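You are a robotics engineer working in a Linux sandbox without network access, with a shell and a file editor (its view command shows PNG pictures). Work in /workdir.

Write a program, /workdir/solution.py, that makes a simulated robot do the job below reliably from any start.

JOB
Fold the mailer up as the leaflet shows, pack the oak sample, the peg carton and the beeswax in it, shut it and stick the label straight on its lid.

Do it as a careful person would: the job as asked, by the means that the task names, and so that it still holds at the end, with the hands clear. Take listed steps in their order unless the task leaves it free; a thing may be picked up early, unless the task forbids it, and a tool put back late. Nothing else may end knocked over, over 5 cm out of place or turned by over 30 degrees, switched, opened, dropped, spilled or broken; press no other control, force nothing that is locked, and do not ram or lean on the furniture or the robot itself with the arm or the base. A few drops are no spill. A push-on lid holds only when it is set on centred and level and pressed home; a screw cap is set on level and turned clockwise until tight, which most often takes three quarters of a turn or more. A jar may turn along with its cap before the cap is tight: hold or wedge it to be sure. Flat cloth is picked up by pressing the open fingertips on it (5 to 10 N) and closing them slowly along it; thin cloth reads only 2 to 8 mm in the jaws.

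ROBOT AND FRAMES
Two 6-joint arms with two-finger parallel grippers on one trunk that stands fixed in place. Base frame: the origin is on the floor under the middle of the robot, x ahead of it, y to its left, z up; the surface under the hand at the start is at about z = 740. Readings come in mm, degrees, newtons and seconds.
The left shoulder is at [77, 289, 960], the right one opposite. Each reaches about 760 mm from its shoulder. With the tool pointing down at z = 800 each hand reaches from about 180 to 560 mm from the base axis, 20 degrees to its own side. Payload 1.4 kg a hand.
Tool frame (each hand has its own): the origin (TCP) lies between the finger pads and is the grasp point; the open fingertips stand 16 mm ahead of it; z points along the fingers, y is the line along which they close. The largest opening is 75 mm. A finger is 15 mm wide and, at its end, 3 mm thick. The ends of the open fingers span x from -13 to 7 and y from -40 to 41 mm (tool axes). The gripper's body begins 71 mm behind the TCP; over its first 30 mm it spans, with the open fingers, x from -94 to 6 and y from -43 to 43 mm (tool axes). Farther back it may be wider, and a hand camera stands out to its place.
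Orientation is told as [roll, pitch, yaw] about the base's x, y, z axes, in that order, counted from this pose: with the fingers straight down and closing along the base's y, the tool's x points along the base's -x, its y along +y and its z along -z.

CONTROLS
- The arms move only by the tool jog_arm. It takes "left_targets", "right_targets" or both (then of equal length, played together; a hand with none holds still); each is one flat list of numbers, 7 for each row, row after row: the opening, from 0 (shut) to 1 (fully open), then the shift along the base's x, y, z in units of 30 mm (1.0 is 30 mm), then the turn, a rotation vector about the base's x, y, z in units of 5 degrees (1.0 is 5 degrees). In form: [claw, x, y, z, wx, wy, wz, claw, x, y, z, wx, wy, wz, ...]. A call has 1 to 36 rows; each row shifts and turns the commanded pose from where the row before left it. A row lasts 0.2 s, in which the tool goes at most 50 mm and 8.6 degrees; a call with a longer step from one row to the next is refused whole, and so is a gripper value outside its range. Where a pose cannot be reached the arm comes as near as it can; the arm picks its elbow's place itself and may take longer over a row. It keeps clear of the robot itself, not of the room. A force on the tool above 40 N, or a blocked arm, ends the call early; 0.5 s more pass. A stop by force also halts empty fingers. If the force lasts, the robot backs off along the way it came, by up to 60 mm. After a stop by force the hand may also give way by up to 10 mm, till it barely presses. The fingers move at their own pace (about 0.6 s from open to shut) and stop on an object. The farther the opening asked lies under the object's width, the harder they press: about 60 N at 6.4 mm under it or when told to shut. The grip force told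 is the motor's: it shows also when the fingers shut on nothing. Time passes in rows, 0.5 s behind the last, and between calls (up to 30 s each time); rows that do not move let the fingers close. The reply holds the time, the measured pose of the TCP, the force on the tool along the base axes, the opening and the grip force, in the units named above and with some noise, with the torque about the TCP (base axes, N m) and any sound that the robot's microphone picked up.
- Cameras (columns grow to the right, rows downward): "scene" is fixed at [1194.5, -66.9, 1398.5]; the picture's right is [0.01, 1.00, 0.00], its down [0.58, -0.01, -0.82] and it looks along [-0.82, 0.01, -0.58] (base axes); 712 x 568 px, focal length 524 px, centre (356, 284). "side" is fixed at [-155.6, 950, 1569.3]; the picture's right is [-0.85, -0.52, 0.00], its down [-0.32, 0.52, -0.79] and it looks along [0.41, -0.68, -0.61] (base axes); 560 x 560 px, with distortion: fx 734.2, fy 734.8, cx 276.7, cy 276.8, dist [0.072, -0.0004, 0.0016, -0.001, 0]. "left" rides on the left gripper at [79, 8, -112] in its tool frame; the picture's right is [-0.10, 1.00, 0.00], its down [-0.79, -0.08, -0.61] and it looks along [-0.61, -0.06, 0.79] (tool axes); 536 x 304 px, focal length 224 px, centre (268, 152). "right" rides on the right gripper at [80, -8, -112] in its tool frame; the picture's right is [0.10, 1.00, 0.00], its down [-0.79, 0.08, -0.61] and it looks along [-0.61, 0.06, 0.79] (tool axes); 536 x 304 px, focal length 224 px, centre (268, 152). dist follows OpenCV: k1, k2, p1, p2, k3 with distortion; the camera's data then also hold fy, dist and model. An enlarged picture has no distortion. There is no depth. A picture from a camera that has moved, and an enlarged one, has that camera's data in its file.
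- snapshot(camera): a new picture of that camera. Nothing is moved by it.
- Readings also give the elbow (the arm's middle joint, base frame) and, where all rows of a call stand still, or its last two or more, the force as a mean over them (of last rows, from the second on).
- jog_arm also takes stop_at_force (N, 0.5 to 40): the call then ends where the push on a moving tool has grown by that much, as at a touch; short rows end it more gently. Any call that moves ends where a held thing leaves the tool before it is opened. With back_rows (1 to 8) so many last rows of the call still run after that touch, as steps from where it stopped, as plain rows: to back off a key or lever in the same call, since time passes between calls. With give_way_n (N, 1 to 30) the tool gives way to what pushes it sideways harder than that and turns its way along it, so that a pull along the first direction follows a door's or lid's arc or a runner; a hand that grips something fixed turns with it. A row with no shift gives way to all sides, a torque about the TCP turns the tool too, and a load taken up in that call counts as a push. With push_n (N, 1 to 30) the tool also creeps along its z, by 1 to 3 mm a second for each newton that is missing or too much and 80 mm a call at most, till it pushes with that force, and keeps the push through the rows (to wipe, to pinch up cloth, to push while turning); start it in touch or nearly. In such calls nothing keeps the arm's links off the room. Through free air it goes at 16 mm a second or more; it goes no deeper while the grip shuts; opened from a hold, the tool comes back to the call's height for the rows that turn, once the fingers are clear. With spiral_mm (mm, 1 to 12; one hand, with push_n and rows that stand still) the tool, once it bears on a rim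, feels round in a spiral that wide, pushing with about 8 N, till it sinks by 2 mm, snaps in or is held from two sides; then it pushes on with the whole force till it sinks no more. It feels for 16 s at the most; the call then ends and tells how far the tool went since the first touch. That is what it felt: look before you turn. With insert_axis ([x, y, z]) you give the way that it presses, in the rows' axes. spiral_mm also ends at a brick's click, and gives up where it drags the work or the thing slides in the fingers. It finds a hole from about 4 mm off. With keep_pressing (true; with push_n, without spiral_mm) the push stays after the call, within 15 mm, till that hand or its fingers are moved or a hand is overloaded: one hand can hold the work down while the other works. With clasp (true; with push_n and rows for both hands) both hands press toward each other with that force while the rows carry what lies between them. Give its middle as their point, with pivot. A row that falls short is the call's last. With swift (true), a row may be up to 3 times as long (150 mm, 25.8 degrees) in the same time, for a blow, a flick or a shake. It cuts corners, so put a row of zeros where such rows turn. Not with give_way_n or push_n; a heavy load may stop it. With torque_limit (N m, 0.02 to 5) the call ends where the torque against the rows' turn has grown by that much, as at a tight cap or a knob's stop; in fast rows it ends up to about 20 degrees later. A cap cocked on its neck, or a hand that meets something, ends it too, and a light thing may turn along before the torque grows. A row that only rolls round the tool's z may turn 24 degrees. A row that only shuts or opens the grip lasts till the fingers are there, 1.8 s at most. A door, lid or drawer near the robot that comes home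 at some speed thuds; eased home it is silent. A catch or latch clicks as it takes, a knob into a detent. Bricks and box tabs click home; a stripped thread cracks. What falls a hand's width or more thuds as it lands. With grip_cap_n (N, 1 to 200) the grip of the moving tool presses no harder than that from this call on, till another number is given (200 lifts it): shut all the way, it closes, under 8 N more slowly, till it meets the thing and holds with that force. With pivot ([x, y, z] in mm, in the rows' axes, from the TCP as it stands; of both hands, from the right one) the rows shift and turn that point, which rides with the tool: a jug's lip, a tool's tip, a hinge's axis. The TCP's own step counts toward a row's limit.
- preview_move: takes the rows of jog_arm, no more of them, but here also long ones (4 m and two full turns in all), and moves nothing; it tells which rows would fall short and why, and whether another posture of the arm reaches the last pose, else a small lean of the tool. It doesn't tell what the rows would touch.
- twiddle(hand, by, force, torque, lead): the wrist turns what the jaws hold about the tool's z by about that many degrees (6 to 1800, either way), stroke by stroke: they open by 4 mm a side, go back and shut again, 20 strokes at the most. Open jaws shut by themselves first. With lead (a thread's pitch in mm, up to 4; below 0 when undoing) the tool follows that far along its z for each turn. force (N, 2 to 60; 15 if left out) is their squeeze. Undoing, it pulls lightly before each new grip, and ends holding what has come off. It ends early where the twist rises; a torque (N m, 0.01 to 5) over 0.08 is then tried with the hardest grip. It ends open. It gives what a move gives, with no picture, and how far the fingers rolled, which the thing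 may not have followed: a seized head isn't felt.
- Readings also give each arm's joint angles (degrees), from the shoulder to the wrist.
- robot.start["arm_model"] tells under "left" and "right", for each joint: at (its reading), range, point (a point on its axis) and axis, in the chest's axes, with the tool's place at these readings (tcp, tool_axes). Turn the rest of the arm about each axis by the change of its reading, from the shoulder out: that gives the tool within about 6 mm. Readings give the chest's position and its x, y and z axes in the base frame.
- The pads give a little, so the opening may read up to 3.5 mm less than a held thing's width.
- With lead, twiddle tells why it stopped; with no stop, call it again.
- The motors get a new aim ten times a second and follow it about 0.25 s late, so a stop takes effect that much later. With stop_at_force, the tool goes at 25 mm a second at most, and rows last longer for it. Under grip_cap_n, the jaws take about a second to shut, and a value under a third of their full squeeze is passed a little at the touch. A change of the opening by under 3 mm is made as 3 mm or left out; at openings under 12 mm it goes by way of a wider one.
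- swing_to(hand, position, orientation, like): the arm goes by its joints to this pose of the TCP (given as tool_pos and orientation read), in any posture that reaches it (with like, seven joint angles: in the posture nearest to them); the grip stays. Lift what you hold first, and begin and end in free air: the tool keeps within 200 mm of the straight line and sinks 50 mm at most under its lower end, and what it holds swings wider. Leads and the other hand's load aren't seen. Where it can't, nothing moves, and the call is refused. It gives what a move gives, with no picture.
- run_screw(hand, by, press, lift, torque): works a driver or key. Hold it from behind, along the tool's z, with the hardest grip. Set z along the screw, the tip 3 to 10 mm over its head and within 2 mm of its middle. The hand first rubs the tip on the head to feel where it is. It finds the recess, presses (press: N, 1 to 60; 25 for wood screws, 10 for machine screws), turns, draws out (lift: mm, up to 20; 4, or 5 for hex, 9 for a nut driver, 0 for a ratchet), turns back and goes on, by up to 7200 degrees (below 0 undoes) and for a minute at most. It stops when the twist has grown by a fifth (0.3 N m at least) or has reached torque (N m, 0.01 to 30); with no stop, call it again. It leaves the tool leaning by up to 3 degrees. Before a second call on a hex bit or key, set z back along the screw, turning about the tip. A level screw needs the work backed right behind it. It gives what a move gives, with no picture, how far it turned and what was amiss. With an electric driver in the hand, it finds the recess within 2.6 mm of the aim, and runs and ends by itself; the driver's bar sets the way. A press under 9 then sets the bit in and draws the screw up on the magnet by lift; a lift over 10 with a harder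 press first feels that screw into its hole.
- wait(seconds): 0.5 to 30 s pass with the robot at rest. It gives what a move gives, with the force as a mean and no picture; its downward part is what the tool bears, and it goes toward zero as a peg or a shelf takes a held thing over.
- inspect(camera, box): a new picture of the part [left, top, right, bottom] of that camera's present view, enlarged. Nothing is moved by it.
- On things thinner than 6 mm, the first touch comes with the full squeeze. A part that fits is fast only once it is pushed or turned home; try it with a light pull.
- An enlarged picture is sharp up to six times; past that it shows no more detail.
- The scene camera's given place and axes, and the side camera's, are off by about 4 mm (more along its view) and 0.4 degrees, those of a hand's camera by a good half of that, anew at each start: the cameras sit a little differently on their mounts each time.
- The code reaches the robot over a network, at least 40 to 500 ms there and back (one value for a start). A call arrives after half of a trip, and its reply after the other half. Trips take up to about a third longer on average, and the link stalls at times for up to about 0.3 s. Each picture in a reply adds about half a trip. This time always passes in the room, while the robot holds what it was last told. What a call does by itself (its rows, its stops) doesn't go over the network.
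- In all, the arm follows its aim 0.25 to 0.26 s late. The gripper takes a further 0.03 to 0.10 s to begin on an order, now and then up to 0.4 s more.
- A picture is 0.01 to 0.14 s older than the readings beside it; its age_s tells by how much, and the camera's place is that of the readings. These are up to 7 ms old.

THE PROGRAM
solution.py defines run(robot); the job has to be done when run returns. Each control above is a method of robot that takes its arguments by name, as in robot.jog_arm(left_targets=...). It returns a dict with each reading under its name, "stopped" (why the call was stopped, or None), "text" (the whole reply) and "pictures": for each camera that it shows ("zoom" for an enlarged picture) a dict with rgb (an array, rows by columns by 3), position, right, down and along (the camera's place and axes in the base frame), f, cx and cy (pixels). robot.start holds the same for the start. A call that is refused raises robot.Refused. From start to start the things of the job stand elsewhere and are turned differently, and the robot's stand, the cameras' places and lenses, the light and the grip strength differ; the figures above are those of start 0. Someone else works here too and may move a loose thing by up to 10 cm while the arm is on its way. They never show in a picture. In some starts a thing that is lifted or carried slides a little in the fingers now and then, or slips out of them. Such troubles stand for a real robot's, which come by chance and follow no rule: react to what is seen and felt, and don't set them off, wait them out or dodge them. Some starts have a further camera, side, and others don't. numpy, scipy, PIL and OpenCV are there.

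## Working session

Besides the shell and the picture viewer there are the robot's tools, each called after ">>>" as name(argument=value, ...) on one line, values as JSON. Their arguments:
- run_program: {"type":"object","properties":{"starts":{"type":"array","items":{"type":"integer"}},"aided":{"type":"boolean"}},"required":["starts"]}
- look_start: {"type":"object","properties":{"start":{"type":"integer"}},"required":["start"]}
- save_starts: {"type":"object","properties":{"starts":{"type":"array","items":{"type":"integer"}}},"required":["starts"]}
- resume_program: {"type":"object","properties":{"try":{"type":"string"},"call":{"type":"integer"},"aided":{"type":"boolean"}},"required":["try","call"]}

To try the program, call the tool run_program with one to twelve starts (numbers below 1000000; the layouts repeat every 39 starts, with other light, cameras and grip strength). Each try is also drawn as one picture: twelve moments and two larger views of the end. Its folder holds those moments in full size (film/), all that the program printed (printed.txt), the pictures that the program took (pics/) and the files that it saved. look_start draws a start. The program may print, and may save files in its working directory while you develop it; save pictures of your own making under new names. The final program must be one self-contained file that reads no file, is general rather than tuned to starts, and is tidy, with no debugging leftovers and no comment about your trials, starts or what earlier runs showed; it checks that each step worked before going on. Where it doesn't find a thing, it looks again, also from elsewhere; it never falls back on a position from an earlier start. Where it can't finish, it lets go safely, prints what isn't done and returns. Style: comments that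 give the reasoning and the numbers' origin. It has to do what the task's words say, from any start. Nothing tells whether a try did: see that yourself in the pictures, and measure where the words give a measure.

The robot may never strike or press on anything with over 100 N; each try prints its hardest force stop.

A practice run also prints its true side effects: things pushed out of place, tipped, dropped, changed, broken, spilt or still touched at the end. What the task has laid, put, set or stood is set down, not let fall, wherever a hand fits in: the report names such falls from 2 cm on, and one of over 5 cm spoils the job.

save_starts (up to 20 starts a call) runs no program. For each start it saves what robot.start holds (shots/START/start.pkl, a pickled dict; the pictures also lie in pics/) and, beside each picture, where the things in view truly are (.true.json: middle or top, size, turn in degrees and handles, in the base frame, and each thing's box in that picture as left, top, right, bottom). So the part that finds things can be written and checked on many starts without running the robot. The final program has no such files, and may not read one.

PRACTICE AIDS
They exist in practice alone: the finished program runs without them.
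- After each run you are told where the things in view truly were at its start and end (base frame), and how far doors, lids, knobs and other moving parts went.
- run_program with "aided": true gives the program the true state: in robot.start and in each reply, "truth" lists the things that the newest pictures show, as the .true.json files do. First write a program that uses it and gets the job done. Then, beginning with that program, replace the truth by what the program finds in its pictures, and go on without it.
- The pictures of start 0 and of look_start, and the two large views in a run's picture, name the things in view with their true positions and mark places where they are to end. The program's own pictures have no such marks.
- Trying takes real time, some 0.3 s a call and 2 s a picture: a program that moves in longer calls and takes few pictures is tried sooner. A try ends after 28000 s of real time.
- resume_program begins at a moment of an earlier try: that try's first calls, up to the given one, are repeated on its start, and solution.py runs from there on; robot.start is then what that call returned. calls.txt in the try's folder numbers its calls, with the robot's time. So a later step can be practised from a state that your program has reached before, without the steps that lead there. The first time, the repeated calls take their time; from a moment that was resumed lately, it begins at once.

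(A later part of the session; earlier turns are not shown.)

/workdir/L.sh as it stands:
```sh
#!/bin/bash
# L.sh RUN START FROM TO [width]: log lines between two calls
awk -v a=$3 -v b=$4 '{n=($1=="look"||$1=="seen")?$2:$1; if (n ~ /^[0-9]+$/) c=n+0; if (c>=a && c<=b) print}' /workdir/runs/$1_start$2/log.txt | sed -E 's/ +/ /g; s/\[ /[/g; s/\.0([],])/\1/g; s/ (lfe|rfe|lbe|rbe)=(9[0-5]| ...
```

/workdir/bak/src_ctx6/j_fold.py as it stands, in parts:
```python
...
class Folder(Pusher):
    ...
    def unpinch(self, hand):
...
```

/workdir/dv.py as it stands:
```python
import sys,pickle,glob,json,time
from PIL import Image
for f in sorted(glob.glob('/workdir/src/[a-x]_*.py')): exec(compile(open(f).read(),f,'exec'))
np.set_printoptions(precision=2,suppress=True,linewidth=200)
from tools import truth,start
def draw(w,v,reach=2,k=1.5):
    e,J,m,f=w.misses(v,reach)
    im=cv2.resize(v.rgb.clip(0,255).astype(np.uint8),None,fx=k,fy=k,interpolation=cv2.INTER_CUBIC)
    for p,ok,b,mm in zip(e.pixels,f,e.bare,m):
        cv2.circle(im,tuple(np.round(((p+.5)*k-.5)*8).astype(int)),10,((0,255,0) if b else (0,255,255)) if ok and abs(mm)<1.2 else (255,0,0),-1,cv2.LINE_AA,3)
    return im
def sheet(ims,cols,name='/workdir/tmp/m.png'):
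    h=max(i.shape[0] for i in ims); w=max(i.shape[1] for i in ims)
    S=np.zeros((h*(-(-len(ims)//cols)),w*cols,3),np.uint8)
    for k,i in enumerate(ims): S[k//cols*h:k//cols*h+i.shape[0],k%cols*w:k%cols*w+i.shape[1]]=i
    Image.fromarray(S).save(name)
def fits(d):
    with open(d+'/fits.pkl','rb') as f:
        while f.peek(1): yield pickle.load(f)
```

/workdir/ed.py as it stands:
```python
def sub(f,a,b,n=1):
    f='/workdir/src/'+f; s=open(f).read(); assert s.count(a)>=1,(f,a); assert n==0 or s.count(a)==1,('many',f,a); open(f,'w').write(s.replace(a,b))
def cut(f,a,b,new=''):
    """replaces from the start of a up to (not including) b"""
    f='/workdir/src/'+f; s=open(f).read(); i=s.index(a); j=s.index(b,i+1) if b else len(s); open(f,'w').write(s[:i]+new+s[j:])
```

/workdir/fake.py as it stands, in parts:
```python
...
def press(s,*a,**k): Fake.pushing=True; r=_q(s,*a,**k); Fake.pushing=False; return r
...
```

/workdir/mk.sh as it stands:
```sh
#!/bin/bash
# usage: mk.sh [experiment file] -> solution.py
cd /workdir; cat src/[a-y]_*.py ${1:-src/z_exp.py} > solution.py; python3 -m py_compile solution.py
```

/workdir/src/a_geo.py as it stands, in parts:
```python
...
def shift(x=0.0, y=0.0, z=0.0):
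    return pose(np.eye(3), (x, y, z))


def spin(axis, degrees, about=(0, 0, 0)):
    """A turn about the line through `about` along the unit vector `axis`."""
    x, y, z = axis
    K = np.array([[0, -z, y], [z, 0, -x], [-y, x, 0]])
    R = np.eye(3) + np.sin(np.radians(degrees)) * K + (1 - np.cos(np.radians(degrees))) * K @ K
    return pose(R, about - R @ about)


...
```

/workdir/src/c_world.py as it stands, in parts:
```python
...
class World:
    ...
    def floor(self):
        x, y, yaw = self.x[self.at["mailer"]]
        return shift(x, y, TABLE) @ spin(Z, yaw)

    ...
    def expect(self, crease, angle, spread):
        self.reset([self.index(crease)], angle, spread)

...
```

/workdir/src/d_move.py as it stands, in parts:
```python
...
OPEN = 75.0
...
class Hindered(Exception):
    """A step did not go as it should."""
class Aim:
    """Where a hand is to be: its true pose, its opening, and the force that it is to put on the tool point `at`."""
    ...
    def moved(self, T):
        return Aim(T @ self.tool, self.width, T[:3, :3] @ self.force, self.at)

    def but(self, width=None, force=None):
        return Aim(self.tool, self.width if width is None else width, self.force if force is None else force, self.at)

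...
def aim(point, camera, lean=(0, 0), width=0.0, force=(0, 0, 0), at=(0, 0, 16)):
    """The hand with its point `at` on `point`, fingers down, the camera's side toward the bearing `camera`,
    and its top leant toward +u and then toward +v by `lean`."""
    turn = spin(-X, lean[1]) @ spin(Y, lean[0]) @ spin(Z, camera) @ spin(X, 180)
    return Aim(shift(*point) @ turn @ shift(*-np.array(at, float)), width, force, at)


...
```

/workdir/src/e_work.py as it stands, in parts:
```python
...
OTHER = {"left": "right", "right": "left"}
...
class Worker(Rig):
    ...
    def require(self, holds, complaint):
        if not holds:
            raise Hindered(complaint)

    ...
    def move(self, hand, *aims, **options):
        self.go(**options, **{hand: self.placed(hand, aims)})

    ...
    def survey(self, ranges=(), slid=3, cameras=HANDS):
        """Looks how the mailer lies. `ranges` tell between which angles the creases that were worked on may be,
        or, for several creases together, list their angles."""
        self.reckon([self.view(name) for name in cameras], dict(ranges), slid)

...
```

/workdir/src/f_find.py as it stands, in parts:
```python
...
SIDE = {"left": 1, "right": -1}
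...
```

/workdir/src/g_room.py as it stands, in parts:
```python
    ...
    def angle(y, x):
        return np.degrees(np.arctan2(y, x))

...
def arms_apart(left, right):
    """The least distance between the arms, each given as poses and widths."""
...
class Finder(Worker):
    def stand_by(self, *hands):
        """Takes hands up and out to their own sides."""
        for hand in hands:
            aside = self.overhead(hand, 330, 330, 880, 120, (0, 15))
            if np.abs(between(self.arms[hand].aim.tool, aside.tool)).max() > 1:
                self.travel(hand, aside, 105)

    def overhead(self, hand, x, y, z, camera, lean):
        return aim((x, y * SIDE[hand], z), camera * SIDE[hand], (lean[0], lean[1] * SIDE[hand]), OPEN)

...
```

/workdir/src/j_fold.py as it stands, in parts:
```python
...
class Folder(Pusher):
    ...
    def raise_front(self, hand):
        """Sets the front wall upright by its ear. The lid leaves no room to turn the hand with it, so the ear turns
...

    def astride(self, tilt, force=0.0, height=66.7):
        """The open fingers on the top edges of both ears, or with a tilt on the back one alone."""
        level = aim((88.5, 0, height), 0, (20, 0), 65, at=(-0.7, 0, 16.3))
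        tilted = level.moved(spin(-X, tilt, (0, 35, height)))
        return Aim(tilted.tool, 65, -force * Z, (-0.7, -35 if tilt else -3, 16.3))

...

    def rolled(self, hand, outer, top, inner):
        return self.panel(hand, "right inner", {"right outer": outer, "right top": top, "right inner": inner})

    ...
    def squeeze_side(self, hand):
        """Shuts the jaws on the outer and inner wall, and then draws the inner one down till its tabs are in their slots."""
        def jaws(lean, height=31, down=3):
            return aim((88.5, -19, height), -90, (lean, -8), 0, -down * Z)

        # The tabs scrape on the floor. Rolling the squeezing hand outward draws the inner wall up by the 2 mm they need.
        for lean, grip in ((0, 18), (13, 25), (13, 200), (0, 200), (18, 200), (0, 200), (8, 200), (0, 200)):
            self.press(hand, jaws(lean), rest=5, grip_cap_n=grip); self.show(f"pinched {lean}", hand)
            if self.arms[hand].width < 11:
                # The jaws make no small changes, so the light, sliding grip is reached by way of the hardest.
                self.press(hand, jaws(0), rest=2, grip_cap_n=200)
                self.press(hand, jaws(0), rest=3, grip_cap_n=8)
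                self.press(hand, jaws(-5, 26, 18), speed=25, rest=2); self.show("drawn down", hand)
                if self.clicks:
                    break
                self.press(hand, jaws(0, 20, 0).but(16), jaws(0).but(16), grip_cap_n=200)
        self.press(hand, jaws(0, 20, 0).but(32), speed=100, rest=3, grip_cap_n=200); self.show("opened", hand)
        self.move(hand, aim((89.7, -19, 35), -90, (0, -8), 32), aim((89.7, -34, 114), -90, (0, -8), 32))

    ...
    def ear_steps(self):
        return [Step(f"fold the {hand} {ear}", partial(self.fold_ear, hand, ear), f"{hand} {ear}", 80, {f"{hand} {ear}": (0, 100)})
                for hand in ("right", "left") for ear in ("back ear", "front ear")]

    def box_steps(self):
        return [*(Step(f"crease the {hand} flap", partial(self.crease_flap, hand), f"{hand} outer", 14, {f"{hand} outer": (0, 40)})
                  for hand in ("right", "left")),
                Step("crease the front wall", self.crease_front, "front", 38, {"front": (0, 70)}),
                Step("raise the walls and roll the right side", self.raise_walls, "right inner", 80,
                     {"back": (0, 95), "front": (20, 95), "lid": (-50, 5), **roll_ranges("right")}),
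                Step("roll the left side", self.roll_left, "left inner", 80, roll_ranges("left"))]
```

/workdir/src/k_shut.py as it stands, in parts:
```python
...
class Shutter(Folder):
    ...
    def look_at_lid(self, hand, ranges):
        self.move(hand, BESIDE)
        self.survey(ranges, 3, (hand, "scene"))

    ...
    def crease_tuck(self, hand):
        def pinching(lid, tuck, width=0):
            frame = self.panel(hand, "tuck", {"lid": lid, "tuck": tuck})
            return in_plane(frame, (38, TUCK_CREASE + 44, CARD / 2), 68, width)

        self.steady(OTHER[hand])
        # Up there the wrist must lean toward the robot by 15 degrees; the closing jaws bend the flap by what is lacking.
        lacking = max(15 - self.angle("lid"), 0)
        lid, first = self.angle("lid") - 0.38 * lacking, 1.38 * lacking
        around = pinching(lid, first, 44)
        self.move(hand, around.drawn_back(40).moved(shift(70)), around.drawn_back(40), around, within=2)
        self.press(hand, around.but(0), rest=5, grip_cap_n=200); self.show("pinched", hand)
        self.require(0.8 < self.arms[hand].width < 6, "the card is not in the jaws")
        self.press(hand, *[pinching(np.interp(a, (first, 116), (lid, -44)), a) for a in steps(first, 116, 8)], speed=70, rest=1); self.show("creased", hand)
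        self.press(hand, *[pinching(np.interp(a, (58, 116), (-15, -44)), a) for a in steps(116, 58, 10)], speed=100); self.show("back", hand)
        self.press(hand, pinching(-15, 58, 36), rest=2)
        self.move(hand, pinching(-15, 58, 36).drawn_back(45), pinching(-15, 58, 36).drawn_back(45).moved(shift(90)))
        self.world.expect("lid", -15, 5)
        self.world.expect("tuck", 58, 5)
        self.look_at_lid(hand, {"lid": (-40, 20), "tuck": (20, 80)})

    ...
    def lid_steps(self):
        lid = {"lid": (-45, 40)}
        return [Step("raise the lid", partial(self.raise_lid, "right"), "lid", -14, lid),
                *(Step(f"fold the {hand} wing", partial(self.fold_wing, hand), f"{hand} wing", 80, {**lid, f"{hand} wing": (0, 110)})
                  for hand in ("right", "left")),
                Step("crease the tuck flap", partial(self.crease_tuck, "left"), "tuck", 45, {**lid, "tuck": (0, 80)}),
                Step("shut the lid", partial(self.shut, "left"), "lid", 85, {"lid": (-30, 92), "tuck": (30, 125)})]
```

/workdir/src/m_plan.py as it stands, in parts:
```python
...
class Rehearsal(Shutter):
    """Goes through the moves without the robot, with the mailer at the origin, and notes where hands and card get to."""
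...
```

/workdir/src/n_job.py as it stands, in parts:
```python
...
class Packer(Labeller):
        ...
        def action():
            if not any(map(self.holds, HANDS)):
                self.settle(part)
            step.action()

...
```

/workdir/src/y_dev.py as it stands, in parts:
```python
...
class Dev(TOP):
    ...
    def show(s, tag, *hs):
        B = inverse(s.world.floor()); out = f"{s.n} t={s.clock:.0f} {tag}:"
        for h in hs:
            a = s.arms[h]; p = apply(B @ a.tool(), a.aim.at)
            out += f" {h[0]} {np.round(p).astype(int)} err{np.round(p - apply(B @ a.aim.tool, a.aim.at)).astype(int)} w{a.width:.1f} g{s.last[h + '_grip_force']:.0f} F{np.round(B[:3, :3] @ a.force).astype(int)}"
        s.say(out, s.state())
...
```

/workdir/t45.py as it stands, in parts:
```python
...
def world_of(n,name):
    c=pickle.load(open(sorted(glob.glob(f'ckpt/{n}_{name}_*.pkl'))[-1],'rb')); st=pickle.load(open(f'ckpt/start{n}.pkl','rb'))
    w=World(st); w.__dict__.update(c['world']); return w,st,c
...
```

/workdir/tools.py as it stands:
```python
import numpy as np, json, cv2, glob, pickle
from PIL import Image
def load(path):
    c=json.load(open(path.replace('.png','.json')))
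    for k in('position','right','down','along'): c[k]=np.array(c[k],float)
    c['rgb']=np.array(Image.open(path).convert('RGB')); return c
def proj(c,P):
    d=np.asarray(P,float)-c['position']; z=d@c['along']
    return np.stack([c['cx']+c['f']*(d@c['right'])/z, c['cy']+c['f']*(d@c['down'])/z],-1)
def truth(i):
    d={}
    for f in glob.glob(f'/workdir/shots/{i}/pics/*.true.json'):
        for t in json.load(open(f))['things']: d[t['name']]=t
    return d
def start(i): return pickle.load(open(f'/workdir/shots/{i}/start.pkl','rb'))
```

```bash
cd /workdir && export OMP_NUM_THREADS=1; cat > t48.py <<'E'
from t45 import *
class R: pass
w,st,c=world_of(0,'fold-the-left-front-ear'); r=R(); r.robot=R(); r.robot.start=st
reh=Rehearsal(r)
for step in reh.ear_steps(): step.action()
for k,(h,o) in enumerate((('right','left'),('left','right'))):
  reh.moments=[]; reh.box_steps()[k].action()
  ms=[m[o] for m in reh.moments if h not in m]
  for lie in ((345,-117,-89),(390,0,-90),(370,-150,-100),(370,-100,-120),(370,100,-80),(370,150,-100)):
    B=shift(*lie[:2])@spin(Z,lie[2]); T=np.array([B@a.tool for a in ms]); W=np.array([a.width for a in ms]); out=[]
    for y in (330,380,430,480):
        s=aim((330,y*SIDE[h],880),120*SIDE[h],(0,15*SIDE[h]),OPEN); S=(np.array([s.tool]*len(T)),W*0+75)
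        out.append(round(arms_apart(*([(T,W),S] if o=='left' else [S,(T,W)])).min()))
    print(h,lie,out)
E
python3 t48.py
```

```text
right (345, -117, -89) [-7, 35, 84, 133]
right (390, 0, -90) [108, 157, 207, 257]
right (370, -150, -100) [-33, 10, 59, 109]
right (370, -100, -120) [35, 84, 134, 184]
right (370, 100, -80) [199, 248, 298, 348]
right (370, 150, -100) [278, 328, 378, 428]
left (345, -117, -89) [229, 279, 329, 373]
left (390, 0, -90) [108, 157, 207, 257]
left (370, -150, -100) [253, 303, 352, 402]
left (370, -100, -120) [178, 227, 276, 325]
left (370, 100, -80) [11, 60, 110, 160]
left (370, 150, -100) [-28, -9, 41, 90]
```

```bash
cd /workdir && cp -r src bak/src_ctx8 && cat > /tmp/e.py <<'E'
from ed import *
cut('j_fold.py','    def astride(self, tilt','    def rolled(self','''    def astride(self, tilt, force=0.0, height=66.7, swing=0.0):
        """The open fingers on the top edges of both ears, or with a tilt on the back one alone."""
        level = aim((86.5, 0, height), 0, (20, 0), 68, at=(-0.7, 0, 16.3))
        tilted = level.moved(spin(Z, swing, (86.5, 36.5, 0)) @ spin(-X, tilt, (0, 36.5, height)))
        return Aim(tilted.tool, 68, -force * Z, (-0.7, -36.5 if tilt else -3, 16.3))

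    def close_walls(self, hand):
        """The other hand takes over the back wall, and then the front wall too, so that this one is free for the roll."""
        other, walls = OTHER[hand], {"back": (60, 95), "front": (40, 95), "lid": (-60, 0)}
        down = self.astride(9)
        self.move(other, down.moved(shift(20, -10, 50)), down.moved(shift(z=8)), within=1.5)
        self.press(other, down, self.astride(9, 16), speed=40, rest=1); self.show("landed", other)
        self.unpinch(hand); self.show("alone", other)
        self.survey(walls, 4)
        # The fingertip may slip off either side of the ear's edge.
        for swing in (0, -3, 3):
            self.require(self.angle("back") > 80, "the back wall has slipped")
            self.press(other, self.astride(9, 16, swing=swing), speed=30)
            self.raise_front(hand)
            both = self.astride(0, 22, swing=swing)
            self.press(other, both, speed=30, rest=1); self.show("both", other)
            self.unpinch(hand); self.show("alone", other)
            # Against their stops the walls lean in by 2 degrees and bar the roll; 7 mm more between them leave it room.
            self.press(other, both.but(63), rest=1); self.show("closed", other)
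            self.press(other, both.but(70), rest=1); self.show("spread", other)
            self.survey(walls, 4)
            if min(self.angle("back"), self.angle("front")) > 80:
                return
        raise Hindered("the front wall did not stay up")

''')
sub('j_fold.py','''                self.press(hand, jaws(0, 20, 0).but(16), jaws(0).but(16), grip_cap_n=200)
        self.press(hand, jaws(0, 20, 0).but(32), speed=100, rest=3, grip_cap_n=200); self.show("opened", hand)''','''                self.press(hand, jaws(0, 26, 0), rest=1)
                self.press(hand, jaws(0).but(16), rest=1, grip_cap_n=200)
        self.press(hand, jaws(0, 22, 0), speed=100, rest=1)
        self.press(hand, jaws(0, 22, 0).but(32), rest=3, grip_cap_n=200); self.show("opened", hand)''')
sub('g_room.py','''            aside = self.overhead(hand, 330, 330, 880, 120, (0, 15))''','''            aside = self.overhead(hand, 330, 330 + np.clip(SIDE[hand] * self.world.floor()[1, 3], 0, 150), 880, 120, (0, 15))''')
sub('g_room.py','''"""Takes hands up and out to their own sides."""''','''"""Takes hands up and out to their own sides, the farther if the mailer lies that way."""''')
sub('k_shut.py','''self.show("back", hand)
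''','''self.show("back", hand)
        self.require(self.arms[hand].width > 0.8, "the flap has slipped from the jaws")
''')
sub('k_shut.py','''        self.world.expect("lid", -15, 5)
        self.world.expect("tuck", 58, 5)
        self.look_at_lid(hand, {"lid": (-40, 20), "tuck": (20, 80)})''','''        self.world.expect("lid", -8, 5)
        self.world.expect("tuck", 55, 2)
        self.look_at_lid(hand, {"lid": (-40, 20)})''')
sub('k_shut.py','''"tuck", 45, {**lid, "tuck": (0, 80)}''','''"tuck", 35, {**lid, ("tuck",): np.array([[0], [15], [55]])}''')
E
python3 /tmp/e.py && grep -h "look.*tu=" runs/059_start7/log.txt runs/060_start{20,71}/log.txt | sed -E 's/ +/ /g; s/ (lfe|rfe|lbe|rbe|fr|ba|ro|rt|ri|lo|lt|row|low|rwt|lwt|riw|liw|fw|bw)=[0-9]+//g' | cut -c1-150; ./L.sh 060 20 565 600 150
```

```text
 look 566 212/581 [390.7 32.5 -89.1] li=-10 tu=58 rw=89 li=90 lw=90 | M=393,29,741,-89,0 rlw=92 li=-6 tf=56
 look 585 323/742 [388.5 32.4 -89.1] li=91 tu=87 rw=88 li=90 lw=90 | M=393,29,741,-89,0 rlw=92 li=91 tf=88
 look 591 270/620 [387.5 32.5 -89.3] li=91 tu=87 rw=88 li=90 lw=90 | M=393,29,741,-89,0 rlw=92 llw=94
 look 605 205/567 [388.7 32.1 -89.2] li=91 tu=87 rw=88 li=90 lw=90 | M=393,29,741,-89,0 li=91 llw=94 tf=88
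 look 634 226/620 [385.6 31.1 -89.5] li=91 tu=87 rw=88 li=90 lw=90 | M=390,28,741,-90,0 rlw=92
 look 560 230/584 [402.3 -6. -86.5] li=-11 tu=61 rw=95 li=90 lw=91 | M=404,-3,741,-86,0 rlw=96 li=-6 llw=94
 look 583 147/587 [406.6 -6.2 -87.7] li=86 tu=90 rw=95 li=90 lw=91 | M=412,-4,741,-91,0 rlw=96 li=92 tf=88
 look 583 283/649 [410.4 -6.5 -90.9] li=85 tu=90 rw=95 li=90 lw=91 | M=412,-4,741,-91,0 rlw=96 li=92 tf=88
 look 591 230/640 [410.7 -5. -90.9] li=90 tu=79 rw=95 li=90 lw=91 | M=412,-4,741,-91,0 rlw=96
 look 594 230/623 [410.7 -4.6 -91. ] li=90 tu=79 rw=95 li=90 lw=91 | M=412,-4,741,-91,0 rlw=96
 look 609 236/536 [410.5 -5.8 -90.9] li=90 tu=87 rw=95 li=90 lw=91 | M=412,-4,741,-91,0 li=92 llw=94 tf=88
 look 635 228/694 [405.4 -5.2 -92.1] li=90 tu=87 rw=95 li=90 lw=91 | M=406,-5,741,-92,0 rlw=96
 look 641 271/673 [391.1 5.9 -90.6] li=-9 tu=58 rw=93 li=90 lw=92 | M=393,7,741,-90,0 rlw=94 li=-6 llw=95
 look 662 279/682 [392.7 3.4 -91.3] li=92 tu=90 rw=93 li=90 lw=92 | M=395,7,741,-91,0 rlw=94 li=91 tf=88
 look 668 234/582 [391.7 5.2 -91.1] li=91 tu=90 rw=93 li=90 lw=92 | M=395,7,741,-91,0 llw=95 rlw=94
 look 688 256/648 [392. 3.5 -91. ] li=91 tu=90 rw=93 li=90 lw=92 | M=395,7,741,-91,0 li=91 llw=95 tf=88 rlw=94
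 look 717 195/616 [388.5 2.9 -92.2] li=91 tu=90 rw=93 li=90 lw=92 | M=391,5,741,-92,0 llw=94 rlw=94
567 t=1082 lid 42: l [-22 -50 128] err[-3 4 2] w49.9 g0 F[-1 0 3] M=404,-3,741,-86,0 rlw=96 rwt=94 tf=87 row=90 riw=86 li=51 llw=94 lwt=81
570 t=1087 folded: l [-28 -17 118] err[-13 -5 -12] w38.4 g1 F[-4 -5 3] M=412,-4,741,-91,0 rlw=96 rwt=94 tf=104 row=90 riw=86 li=54 llw=94 lwt=81
573 t=1092 folded: l [-22 -25 110] err[-10 11 1] w38.8 g1 F[0 1 3] M=412,-4,741,-91,0 rlw=96 tf=104 rwt=94 row=90 riw=86 li=59 llw=94 fw=90
576 t=1097 folded: l [-21 -32 93] err[1 16 16] w38.4 g1 F[1 0 4] M=412,-4,741,-91,0 tf=104 rwt=94 rlw=96 row=90 riw=86 li=68 fw=90 llw=94
577 t=1101 opened: l [-30 -29 93] err[-5 -6 -7] w74.7 g0 F[-3 -3 1] M=412,-4,741,-91,0 rwt=94 rlw=96 tf=100 row=90 riw=86 fw=90 li=77 llw=94
578 t=1103 down: l [-36 -38 65] err[-11 -10 -1] w74.4 g0 F[-2 -3 13] M=412,-4,741,-91,0 rwt=94 rlw=96 row=90 riw=86 fw=90 tf=88 li=92
579 t=1104 home: l [-36 -40 65] err[-11 -12 -2] w74.4 g0 F[0 -3 20] M=412,-4,741,-91,0 rwt=94 rlw=96 row=90 riw=86 fw=90 tf=88 li=92
580 t=1107 off: l [-24 -28 95] err[1 0 -3] w74.7 g0 F[0 -1 -3] M=412,-4,741,-91,0 rwt=94 rlw=96 row=90 riw=86 fw=90 tf=88 li=92 lwt=81
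 look 583 147/587 [406.6 -6.2 -87.7] fr=88 ba=92 li=86 tu=90 ro=90 rt=90 ri=90 rw=95 lo=90 lt=90 li=90 lw=91 | M=412,-4,741,-91,0 rwt=94 rlw=96 row=90
 look 583 283/649 [410.4 -6.5 -90.9] fr=88 ba=92 li=85 tu=90 ro=90 rt=90 ri=90 rw=95 lo=90 lt=90 li=90 lw=91 | M=412,-4,741,-91,0 rwt=94 rlw=96 row=90
NOT DONE shut the lid
 look 591 230/640 [410.7 -5. -90.9] fr=88 ba=92 li=90 tu=79 ro=90 rt=90 ri=90 rw=95 lo=90 lt=90 li=90 lw=91 | M=412,-4,741,-91,0 rwt=93 lwt=81 row=90 
== shut the lid done at call 592 t=1128
 look 594 230/623 [410.7 -4.6 -91. ] fr=88 ba=92 li=90 tu=79 ro=90 rt=90 ri=90 rw=95 lo=90 lt=90 li=90 lw=91 | M=412,-4,741,-91,0 rwt=93 lwt=81 row=90
 seen 597 label 0.78 486-372j 94 err -0.7 -0.5 0.2 z=815 tilt=0
label plan (np.float64(0.008), np.float64(0.0), -1, np.int64(55), np.int64(45), 0)
```

```bash
cd /workdir && export OMP_NUM_THREADS=1; ./mk.sh && V=9 python3 fake.py 9 | cut -c1-200 | head -20
```

```text
start 9 cpu 24.7 506 t=886 wiped: r [ 53 -42  8
lies {'ears': array([395.6,  44. , -97.8]), 'box': array([395.6,  44. , -97.8]), 'lid': array([390. ,   4.7, -90.1])} 0.002867756361382393 < 33 t=31 gripped
   209 ['gap 26 (0.7) #3 w4-w4'] < 211 t=342 front 70
   220 ['gap 16 (0.5) #2 finger-w4'] < 221 t=360 front 94
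   261 ['gap 21 (0.6) #4 finger-w4'] < 262 t=429 landed
   262 ['gap 24 (0.7) #0 finger-w4'] < 262 t=429 landed
   330 ['l card -1 (-0.4) #0 finger[-14.   7.  -6.] left top'] < 330 t=548 dragged
   457 ['l card -1 (-0.5) #17 finger[-14.   7.  -6.] tuck'] < 458 t=779 lid 42
   463 ['l bar 13 (0.5) #7 w4'] < 464 t=790 folded
   464 ['l bar 13 (0.4) #0 w4'] < 464 t=790 folded
   465 ['l bar 13 (0.5) #0 w4'] < 465 t=793 opened
label plan (np.float64(0.008), np.float64(0.0), -1, np.int64(55), np.int64(45), 0) < 484 t=832 label pinched
   497 ['r bar 17 (0.6) #4 w4'] < 497 t=858 label left
END 513 893.9999999999997 cpu 25 wall 25 MB 332 < 
```

>>> run_program(starts=[1,2,10,12,36,4,6,0,3,5,8,11], aided=true)

```text
start 1: the program ran to its end; ended at 1114 s after 733 calls; force stops 0; side effects: none; picture: runs/061_start1/film.png
truly, at the start (base frame, mm): mailer middle [437.0, 38.0, 741.0], turned -90.0 degrees; oak sample middle [615.0, 257.0, 748.0], turned -134.0 degrees; mailer inside top [441.0, 38.0, 743.0], turned -90.0 degrees; peg carton middle [537.0, 432.0, 748.0], turned 128.0 degrees; beeswax middle [336.0, 284.0, 748.0], turned 161.0 degrees; label middle [360.0, -294.0, 815.0], turned -118.0 degrees; mailer left inner wall middle [439.0, 241.0, 741.0], turned to 0.0 degrees (shut 90.0, open 0.0); label feeder middle [389.0, -310.0, 777.0], turned -118.0 degrees; mailer left wall top middle [438.0, 204.0, 741.0], turned to 0.0 degrees (shut 90.0, open 0.0); mailer left front ear middle [346.0, 155.0, 741.0], turned to -0.0 degrees (shut 90.0, open 0.0); mailer left outer wall middle [438.0, 166.0, 741.0], turned to -0.0 degrees (shut 90.0, open 0.0); mailer left back ear middle [530.0, 154.0, 741.0], turned to 0.0 degrees (shut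 90.0, open 0.0); mailer front wall middle [344.0, 39.0, 741.0], turned to 0.0 degrees (shut 90.0, open 0.0); mailer back wall middle [531.0, 37.0, 741.0], turned to -0.0 degrees (shut 90.0, open 0.0); mailer left lid wing middle [624.0, 144.0, 741.0], turned to 0.0 degrees (shut 90.0, open 0.0); mailer right inner wall middle [436.0, -165.0, 741.0], turned to 0.0 degrees (shut 90.0, open 0.0)
truly, at the end (base frame, mm): mailer middle [385.0, 12.0, 741.0], turned -92.0 degrees; oak sample middle [381.0, 20.0, 751.0], turned 89.0 degrees; mailer inside top [389.0, 12.0, 743.0], turned -92.0 degrees; peg carton middle [384.0, 8.0, 767.0], turned 89.0 degrees; beeswax middle [384.0, 20.0, 783.0], turned 138.0 degrees; label middle [379.0, -13.0, 810.0], turned -91.0 degrees; mailer right wall top middle [383.0, -78.0, 811.0], turned to 89.2 degrees (shut 90.0, open 0.0); mailer left wall top middle [388.0, 102.0, 810.0], turned to 91.1 degrees (shut 90.0, open 0.0); mailer right outer wall middle [383.0, -82.0, 776.0], turned to 89.6 degrees (shut 90.0, open 0.0); mailer left outer wall middle [388.0, 105.0, 776.0], turned to 89.6 degrees (shut 90.0, open 0.0); label feeder middle [389.0, -310.0, 777.0], turned -118.0 degrees; mailer right inner wall middle [383.0, -74.0, 777.0], turned to 90.2 degrees (shut 90.0, open 0.0); mailer left inner wall middle [388.0, 98.0, 776.0], turned to 88.3 degrees (shut 90.0, open 0.0); mailer right lid wing middle [384.0, -68.0, 783.0], turned to 94.0 degrees (shut 90.0, open 0.0); mailer left lid wing middle [389.0, 92.0, 783.0], turned to 94.2 degrees (shut 90.0, open 0.0); mailer lid middle [386.0, 12.0, 808.0], turned to 91.2 degrees (shut 90.0, open 0.0)
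truly, parts that move: mailer left inner wall turns from 90 (shut) to 0 (open) degrees: 0 at the start, -1.3 to 105.2 on the way, 88.3 at the end; mailer left wall top turns from 90 (shut) to 0 (open) degrees: 0 at the start, -1.5 to 98.3 on the way, 91.1 at the end; mailer left front ear turns from 90 (shut) to 0 (open) degrees: -0 at the start, -0 to 172 on the way, 89.5 at the end; mailer left outer wall turns from 90 (shut) to 0 (open) degrees: -0 at the start, -4.8 to 90.4 on the way, 89.6 at the end; mailer left back ear turns from 90 (shut) to 0 (open) degrees: 0 at the start, 0 to 172 on the way, 90.1 at the end; mailer front wall turns from 90 (shut) to 0 (open) degrees: 0 at the start, -1.2 to 92.3 on the way, 89.3 at the end; mailer back wall turns from 90 (shut) to 0 (open) degrees: -0 at the start, -0.1 to 92.3 on the way, 91.1 at the end; mailer left lid wing turns from 90 (shut) to 0 (open) degrees: 0 at the start, 0 to 172 on the way, 94.2 at the end

start 2: the program ran to its end; ended at 1071 s after 696 calls; force stops 1, the hardest at 40 N; side effects: none; picture: runs/061_start2/film.png
truly, at the start (base frame, mm): mailer middle [402.0, -41.0, 741.0], turned -139.0 degrees; oak sample middle [377.0, 330.0, 748.0], turned 68.0 degrees; mailer inside top [405.0, -44.0, 743.0], turned -139.0 degrees; peg carton middle [558.0, 217.0, 748.0], turned -108.0 degrees; beeswax middle [327.0, 172.0, 748.0], turned -91.0 degrees; label middle [471.0, -411.0, 815.0], turned -67.0 degrees; mailer right outer wall middle [306.0, -125.0, 741.0], turned to -0.0 degrees (shut 90.0, open 0.0); mailer right wall top middle [278.0, -150.0, 741.0], turned to -0.0 degrees (shut 90.0, open 0.0); mailer right inner wall middle [250.0, -175.0, 741.0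], turned to -0.0 degrees (shut 90.0, open 0.0); mailer right back ear middle [376.0, -187.0, 741.0], turned to 0.0 degrees (shut 90.0, open 0.0); mailer right front ear middle [254.0, -49.0, 741.0], turned to -0.0 degrees (shut 90.0, open 0.0); mailer back wall middle [464.0, -111.0, 741.0], turned to -0.0 degrees (shut 90.0, open 0.0); mailer front wall middle [340.0, 29.0, 741.0], turned to 0.0 degrees (shut 90.0, open 0.0); mailer right lid wing middle [444.0, -251.0, 741.0], turned to 0.0 degrees (shut 90.0, open 0.0); mailer lid middle [525.0, -180.0, 741.0], turned to -0.0 degrees (shut 90.0, open 0.0); mailer left front ear middle [428.0, 106.0, 741.0], turned to -0.0 degrees (shut 90.0, open 0.0)
truly, at the end (base frame, mm): mailer middle [394.0, 16.0, 741.0], turned -91.0 degrees; oak sample middle [392.0, 18.0, 751.0], turned -91.0 degrees; mailer inside top [398.0, 16.0, 743.0], turned -91.0 degrees; peg carton middle [389.0, 10.0, 767.0], turned 90.0 degrees; beeswax middle [392.0, 24.0, 783.0], turned -54.0 degrees; label middle [396.0, -5.0, 810.0], turned 89.0 degrees; mailer left wall top middle [395.0, 106.0, 811.0], turned to 86.0 degrees (shut 90.0, open 0.0); mailer right wall top middle [392.0, -74.0, 810.0], turned to 93.0 degrees (shut 90.0, open 0.0); mailer left outer wall middle [396.0, 110.0, 776.0], turned to 89.6 degrees (shut 90.0, open 0.0); mailer left inner wall middle [395.0, 102.0, 777.0], turned to 93.4 degrees (shut 90.0, open 0.0); mailer right outer wall middle [392.0, -77.0, 776.0], turned to 89.6 degrees (shut 90.0, open 0.0); mailer left lid wing middle [397.0, 97.0, 782.0], turned to 92.4 degrees (shut 90.0, open 0.0); mailer right front ear middle [359.0, -73.0, 775.0], turned to 89.5 degrees (shut 90.0, open 0.0); mailer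 right inner wall middle [392.0, -70.0, 776.0], turned to 86.4 degrees (shut 90.0, open 0.0); mailer right lid wing middle [393.0, -64.0, 783.0], turned to 94.4 degrees (shut 90.0, open 0.0); mailer right back ear middle [424.0, -75.0, 774.0], turned to 89.5 degrees (shut 90.0, open 0.0)
truly, parts that move: mailer right outer wall turns from 90 (shut) to 0 (open) degrees: -0 at the start, -1.7 to 90.5 on the way, 89.6 at the end; mailer right wall top turns from 90 (shut) to 0 (open) degrees: -0 at the start, -0.2 to 98.2 on the way, 93 at the end; mailer right inner wall turns from 90 (shut) to 0 (open) degrees: -0 at the start, -0.1 to 105 on the way, 86.4 at the end; mailer right back ear turns from 90 (shut) to 0 (open) degrees: 0 at the start, 0 to 172 on the way, 89.5 at the end; mailer right front ear turns from 90 (shut) to 0 (open) degrees: -0 at the start, -0 to 172 on the way, 89.5 at the end; mailer back wall turns from 90 (shut) to 0 (open) degrees: -0 at the start, -0.2 to 92.3 on the way, 90.8 at the end; mailer front wall turns from 90 (shut) to 0 (open) degrees: 0 at the start, -1.7 to 92.3 on the way, 89.5 at the end; mailer right lid wing turns from 90 (shut) to 0 (open) degrees: 0 at the start, -0.1 to 172 on the way, 94.4 at the end

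start 10: the program ran to its end; ended at 1063 s after 661 calls; force stops 0; side effects: none; picture: runs/061_start10/film.png
truly, at the start (base frame, mm): mailer middle [374.0, -68.0, 741.0], turned -106.0 degrees; oak sample middle [582.0, 151.0, 748.0], turned -108.0 degrees; mailer inside top [378.0, -69.0, 743.0], turned -106.0 degrees; peg carton middle [432.0, 296.0, 748.0], turned -166.0 degrees; beeswax middle [310.0, 185.0, 748.0], turned 161.0 degrees; label middle [481.0, -500.0, 815.0], turned -68.0 degrees; mailer left front ear middle [318.0, 70.0, 741.0], turned to -0.0 degrees (shut 90.0, open 0.0); mailer front wall middle [285.0, -42.0, 741.0], turned to 0.0 degrees (shut 90.0, open 0.0); mailer left outer wall middle [410.0, 56.0, 741.0], turned to -0.0 degrees (shut 90.0, open 0.0); mailer left wall top middle [420.0, 92.0, 741.0], turned to 0.0 degrees (shut 90.0, open 0.0); mailer left inner wall middle [430.0, 128.0, 741.0], turned to 0.0 degrees (shut 90.0, open 0.0); mailer right inner wall middle [319.0, -263.0, 741.0], turned to 0.0 degrees (shut 90.0, open 0.0); mailer right front ear middle [254.0, -154.0, 741.0], turned to -0.0 degrees (shut 90.0, open 0.0); label feeder middle [511.0, -487.0, 777.0], turned -68.0 degrees; mailer left back ear middle [495.0, 19.0, 741.0], turned to 0.0 degrees (shut 90.0, open 0.0); mailer right wall top middle [329.0, -227.0, 741.0], turned to 0.0 degrees (shut 90.0, open 0.0)
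truly, at the end (base frame, mm): mailer middle [396.0, 4.0, 741.0], turned -91.0 degrees; oak sample middle [394.0, 10.0, 751.0], turned 89.0 degrees; mailer inside top [400.0, 4.0, 743.0], turned -91.0 degrees; peg carton middle [395.0, 3.0, 767.0], turned 91.0 degrees; beeswax middle [394.0, 10.0, 783.0], turned -171.0 degrees; label middle [392.0, -21.0, 810.0], turned 90.0 degrees; mailer left wall top middle [397.0, 94.0, 811.0], turned to 89.9 degrees (shut 90.0, open 0.0); mailer right wall top middle [395.0, -86.0, 811.0], turned to 86.3 degrees (shut 90.0, open 0.0); mailer left outer wall middle [397.0, 98.0, 776.0], turned to 89.6 degrees (shut 90.0, open 0.0); mailer right outer wall middle [395.0, -90.0, 776.0], turned to 89.6 degrees (shut 90.0, open 0.0); mailer left inner wall middle [396.0, 90.0, 777.0], turned to 89.5 degrees (shut 90.0, open 0.0); mailer right inner wall middle [395.0, -82.0, 777.0], turned to 93.1 degrees (shut 90.0, open 0.0); mailer right lid wing middle [396.0, -77.0, 783.0], turned to 92.4 degrees (shut 90.0, open 0.0); mailer lid middle [396.0, 4.0, 808.0], turned to 91.4 degrees (shut 90.0, open 0.0); mailer tuck flap middle [339.0, 5.0, 775.0], turned to 88.2 degrees (shut 90.0, open 0.0); mailer front wall middle [336.0, 5.0, 776.0], turned to 89.4 degrees (shut 90.0, open 0.0)
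truly, parts that move: mailer left front ear turns from 90 (shut) to 0 (open) degrees: -0 at the start, -0 to 172 on the way, 89.5 at the end; mailer front wall turns from 90 (shut) to 0 (open) degrees: 0 at the start, -1.2 to 92.3 on the way, 89.4 at the end; mailer left outer wall turns from 90 (shut) to 0 (open) degrees: -0 at the start, -4 to 90.4 on the way, 89.6 at the end; mailer left wall top turns from 90 (shut) to 0 (open) degrees: 0 at the start, -0.8 to 98.1 on the way, 89.9 at the end; mailer left inner wall turns from 90 (shut) to 0 (open) degrees: 0 at the start, -0.4 to 109.5 on the way, 89.5 at the end; mailer right inner wall turns from 90 (shut) to 0 (open) degrees: 0 at the start, -0.8 to 108 on the way, 93.1 at the end; mailer right front ear turns from 90 (shut) to 0 (open) degrees: -0 at the start, -0 to 172 on the way, 91 at the end; mailer left back ear turns from 90 (shut) to 0 (open) degrees: 0 at the start, 0 to 172 on the way, 90.1 at the end

start 12: the program ran to its end; ended at 998 s after 658 calls; force stops 1, the hardest at 40 N; side effects: none; picture: runs/061_start12/film.png
truly, at the start (base frame, mm): mailer middle [261.0, -35.0, 741.0], turned -93.0 degrees; oak sample middle [339.0, 271.0, 748.0], turned 152.0 degrees; mailer inside top [265.0, -35.0, 743.0], turned -93.0 degrees; peg carton middle [481.0, 137.0, 748.0], turned 4.0 degrees; beeswax middle [463.0, 258.0, 748.0], turned 60.0 degrees; label middle [379.0, -460.0, 815.0], turned -84.0 degrees; mailer right back ear middle [346.0, -157.0, 741.0], turned to 0.0 degrees (shut 90.0, open 0.0); mailer right outer wall middle [254.0, -163.0, 741.0], turned to -0.0 degrees (shut 90.0, open 0.0); mailer back wall middle [355.0, -41.0, 741.0], turned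 to -0.0 degrees (shut 90.0, open 0.0); mailer right wall top middle [251.0, -201.0, 741.0], turned to 0.0 degrees (shut 90.0, open 0.0); mailer right lid wing middle [440.0, -153.0, 741.0], turned to 0.0 degrees (shut 90.0, open 0.0); mailer right inner wall middle [249.0, -238.0, 741.0], turned to 0.0 degrees (shut 90.0, open 0.0); mailer left wall top middle [271.0, 131.0, 741.0], turned to 0.0 degrees (shut 90.0, open 0.0); mailer left outer wall middle [268.0, 93.0, 741.0], turned to -0.0 degrees (shut 90.0, open 0.0); mailer left back ear middle [360.0, 76.0, 741.0], turned to 0.0 degrees (shut 90.0, open 0.0); mailer left inner wall middle [273.0, 168.0, 741.0], turned to 0.0 degrees (shut 90.0, open 0.0)
truly, at the end (base frame, mm): mailer middle [395.0, 6.0, 741.0], turned -93.0 degrees; oak sample middle [390.0, 8.0, 751.0], turned 87.0 degrees; mailer inside top [399.0, 6.0, 743.0], turned -93.0 degrees; peg carton middle [391.0, 3.0, 767.0], turned -93.0 degrees; beeswax middle [390.0, 13.0, 783.0], turned 65.0 degrees; label middle [379.0, -460.0, 815.0], turned -84.0 degrees; mailer right wall top middle [390.0, -84.0, 810.0], turned to 90.8 degrees (shut 90.0, open 0.0); mailer right outer wall middle [389.0, -87.0, 776.0], turned to 89.6 degrees (shut 90.0, open 0.0); mailer right inner wall middle [390.0, -80.0, 776.0], turned to 88.7 degrees (shut 90.0, open 0.0); mailer right front ear middle [357.0, -82.0, 775.0], turned to 90.0 degrees (shut 90.0, open 0.0); mailer right lid wing middle [392.0, -74.0, 783.0], turned to 94.3 degrees (shut 90.0, open 0.0); mailer right back ear middle [422.0, -86.0, 774.0], turned to 90.0 degrees (shut 90.0, open 0.0); mailer lid middle [395.0, 6.0, 808.0], turned to 91.4 degrees (shut 90.0, open 0.0); mailer tuck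 flap middle [338.0, 9.0, 775.0], turned to 88.2 degrees (shut 90.0, open 0.0); mailer front wall middle [335.0, 9.0, 776.0], turned to 89.3 degrees (shut 90.0, open 0.0); mailer back wall middle [453.0, 3.0, 776.0], turned to 90.8 degrees (shut 90.0, open 0.0)
truly, parts that move: mailer right back ear turns from 90 (shut) to 0 (open) degrees: 0 at the start, 0 to 172 on the way, 90 at the end; mailer right outer wall turns from 90 (shut) to 0 (open) degrees: -0 at the start, -3.9 to 90.4 on the way, 89.6 at the end; mailer back wall turns from 90 (shut) to 0 (open) degrees: -0 at the start, -0.4 to 92.3 on the way, 90.8 at the end; mailer right wall top turns from 90 (shut) to 0 (open) degrees: 0 at the start, -0.9 to 98.5 on the way, 90.8 at the end; mailer right lid wing turns from 90 (shut) to 0 (open) degrees: 0 at the start, -0.2 to 172 on the way, 94.3 at the end; mailer right inner wall turns from 90 (shut) to 0 (open) degrees: 0 at the start, -0.5 to 100.5 on the way, 88.7 at the end; mailer left wall top turns from 90 (shut) to 0 (open) degrees: 0 at the start, -1.1 to 98.3 on the way, 88.5 at the end; mailer left outer wall turns from 90 (shut) to 0 (open) degrees: -0 at the start, -4.6 to 90.4 on the way, 89.6 at the end

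start 36: the program ran to its end; ended at 1086 s after 677 calls; force stops 1, the hardest at 40 N; side effects: none; picture: runs/061_start36/film.png
truly, at the start (base frame, mm): mailer middle [357.0, 104.0, 741.0], turned -159.0 degrees; oak sample middle [445.0, 355.0, 748.0], turned -67.0 degrees; mailer inside top [359.0, 100.0, 743.0], turned -159.0 degrees; peg carton middle [272.0, 295.0, 748.0], turned 155.0 degrees; beeswax middle [405.0, 465.0, 748.0], turned 132.0 degrees; label middle [294.0, -345.0, 815.0], turned -94.0 degrees; mailer right back ear middle [281.0, -24.0, 741.0], turned to 0.0 degrees (shut 90.0, open 0.0); mailer right outer wall middle [238.0, 58.0, 741.0], turned to -0.0 degrees (shut 90.0, open 0.0); mailer right wall top middle [202.0, 45.0, 741.0], turned to -0.0 degrees (shut 90.0, open 0.0); mailer back wall middle [391.0, 16.0, 741.0], turned to -0.0 degrees (shut 90.0, open 0.0); mailer right inner wall middle [168.0, 32.0, 741.0], turned to -0.0 degrees (shut 90.0, open 0.0); mailer right lid wing middle [323.0, -108.0, 741.0], turned to 0.0 degrees (shut 90.0, open 0.0); mailer lid middle [423.0, -70.0, 741.0], turned to -0.0 degrees (shut 90.0, open 0.0); mailer right front ear middle [216.0, 149.0, 741.0], turned to -0.0 degrees (shut 90.0, open 0.0); mailer left front ear middle [433.0, 231.0, 741.0], turned to -0.0 degrees (shut 90.0, open 0.0); mailer front wall middle [324.0, 191.0, 741.0], turned to 0.0 degrees (shut 90.0, open 0.0)
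truly, at the end (base frame, mm): mailer middle [380.0, 76.0, 742.0], turned -83.0 degrees; oak sample middle [445.0, 355.0, 748.0], turned -67.0 degrees; mailer inside top [384.0, 76.0, 743.0], turned -83.0 degrees; peg carton middle [309.0, 220.0, 748.0], turned 171.0 degrees; beeswax middle [405.0, 465.0, 748.0], turned 132.0 degrees; label middle [294.0, -345.0, 815.0], turned -94.0 degrees; mailer left inner wall middle [366.0, 192.0, 823.0], turned to 62.4 degrees (shut 90.0, open 0.0); mailer left wall top middle [364.0, 215.0, 796.0], turned to 24.5 degrees (shut 90.0, open 0.0); mailer left outer wall middle [366.0, 191.0, 767.0], turned to 48.3 degrees (shut 90.0, open 0.0); mailer left front ear middle [303.0, 162.0, 783.0], turned to 79.9 degrees (shut 90.0, open 0.0); mailer left back ear middle [435.0, 177.0, 783.0], turned to 81.2 degrees (shut 90.0, open 0.0); mailer right inner wall middle [400.0, -88.0, 780.0], turned to 51.1 degrees (shut 90.0, open 0.0); mailer right wall top middle [400.0, -88.0, 744.0], turned to 42.8 degrees (shut 90.0, open 0.0); label feeder middle [327.0, -348.0, 777.0], turned -94.0 degrees; mailer front wall middle [297.0, 66.0, 764.0], turned to 42.2 degrees (shut 90.0, open 0.0); mailer back wall middle [464.0, 86.0, 765.0], turned to 41.8 degrees (shut 90.0, open 0.0)
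truly, parts that move: mailer right back ear turns from 90 (shut) to 0 (open) degrees: 0 at the start, 0 to 172 on the way, 82.8 at the end; mailer right outer wall turns from 90 (shut) to 0 (open) degrees: -0 at the start, -33.2 to 91.5 on the way, 0 at the end; mailer right wall top turns from 90 (shut) to 0 (open) degrees: -0 at the start, -0.1 to 98 on the way, 42.8 at the end; mailer back wall turns from 90 (shut) to 0 (open) degrees: -0 at the start, -0.2 to 92.3 on the way, 41.8 at the end; mailer right inner wall turns from 90 (shut) to 0 (open) degrees: -0 at the start, -0 to 109.1 on the way, 51.1 at the end; mailer right lid wing turns from 90 (shut) to 0 (open) degrees: 0 at the start, 0 to 1.4 on the way, 1.1 at the end; mailer lid turns from 90 (shut) to 0 (open) degrees: -0 at the start, -63.4 to 0.1 on the way, -28.2 at the end; mailer right front ear turns from 90 (shut) to 0 (open) degrees: -0 at the start, -0 to 172 on the way, 90.5 at the end

start 4: the program ran to its end; ended at 1095 s after 642 calls; force stops 0; side effects: none; picture: runs/061_start4/film.png
truly, at the start (base frame, mm): mailer middle [412.0, -100.0, 741.0], turned -81.0 degrees; oak sample middle [504.0, 176.0, 748.0], turned -1.0 degrees; mailer inside top [416.0, -99.0, 743.0], turned -81.0 degrees; peg carton middle [463.0, 306.0, 748.0], turned -84.0 degrees; beeswax middle [292.0, 222.0, 748.0], turned -53.0 degrees; label middle [318.0, -481.0, 815.0], turned -75.0 degrees; mailer front wall middle [320.0, -113.0, 741.0], turned to 0.0 degrees (shut 90.0, open 0.0); mailer right front ear middle [338.0, -228.0, 741.0], turned to -0.0 degrees (shut 90.0, open 0.0); mailer left front ear middle [304.0, 2.0, 741.0], turned to -0.0 degrees (shut 90.0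, open 0.0); mailer left inner wall middle [382.0, 101.0, 741.0], turned to 0.0 degrees (shut 90.0, open 0.0); mailer right outer wall middle [431.0, -226.0, 741.0], turned to -0.0 degrees (shut 90.0, open 0.0); mailer left wall top middle [387.0, 64.0, 741.0], turned to 0.0 degrees (shut 90.0, open 0.0); mailer left outer wall middle [393.0, 27.0, 741.0], turned to -0.0 degrees (shut 90.0, open 0.0); mailer right wall top middle [437.0, -264.0, 741.0], turned to 0.0 degrees (shut 90.0, open 0.0); mailer right inner wall middle [442.0, -301.0, 741.0], turned to 0.0 degrees (shut 90.0, open 0.0); mailer back wall middle [505.0, -86.0, 741.0], turned to -0.0 degrees (shut 90.0, open 0.0)
truly, at the end (base frame, mm): mailer middle [400.0, 5.0, 741.0], turned -90.0 degrees; oak sample middle [392.0, 9.0, 751.0], turned 90.0 degrees; mailer inside top [404.0, 5.0, 743.0], turned -90.0 degrees; peg carton middle [395.0, 5.0, 767.0], turned 91.0 degrees; beeswax middle [394.0, 13.0, 783.0], turned -9.0 degrees; label middle [401.0, -21.0, 810.0], turned 89.0 degrees; mailer left wall top middle [400.0, 96.0, 810.0], turned to 93.0 degrees (shut 90.0, open 0.0); mailer right wall top middle [400.0, -85.0, 811.0], turned to 84.5 degrees (shut 90.0, open 0.0); mailer left outer wall middle [400.0, 99.0, 776.0], turned to 89.6 degrees (shut 90.0, open 0.0); mailer right outer wall middle [400.0, -88.0, 776.0], turned to 89.6 degrees (shut 90.0, open 0.0); mailer right front ear middle [367.0, -85.0, 775.0], turned to 89.5 degrees (shut 90.0, open 0.0); mailer left inner wall middle [400.0, 92.0, 776.0], turned to 86.4 degrees (shut 90.0, open 0.0); mailer right inner wall middle [400.0, -81.0, 777.0], turned to 94.9 degrees (shut 90.0, open 0.0); mailer left lid wing middle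 [402.0, 85.0, 783.0], turned to 94.7 degrees (shut 90.0, open 0.0); mailer right lid wing middle [401.0, -75.0, 783.0], turned to 93.9 degrees (shut 90.0, open 0.0); mailer left back ear middle [432.0, 95.0, 774.0], turned to 89.5 degrees (shut 90.0, open 0.0)
truly, parts that move: mailer front wall turns from 90 (shut) to 0 (open) degrees: 0 at the start, -1.3 to 92.3 on the way, 89.4 at the end; mailer right front ear turns from 90 (shut) to 0 (open) degrees: -0 at the start, -0 to 172 on the way, 89.5 at the end; mailer left front ear turns from 90 (shut) to 0 (open) degrees: -0 at the start, -0 to 172 on the way, 89.5 at the end; mailer left inner wall turns from 90 (shut) to 0 (open) degrees: 0 at the start, -0.9 to 104.4 on the way, 86.4 at the end; mailer right outer wall turns from 90 (shut) to 0 (open) degrees: -0 at the start, -2.8 to 90.4 on the way, 89.6 at the end; mailer left wall top turns from 90 (shut) to 0 (open) degrees: 0 at the start, -1.1 to 98.2 on the way, 93 at the end; mailer left outer wall turns from 90 (shut) to 0 (open) degrees: -0 at the start, -4.7 to 90.4 on the way, 89.6 at the end; mailer right wall top turns from 90 (shut) to 0 (open) degrees: 0 at the start, -0.6 to 98.3 on the way, 84.5 at the end

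start 6: the program ran to its end; ended at 1033 s after 676 calls; force stops 0; side effects: none; picture: runs/061_start6/film.png
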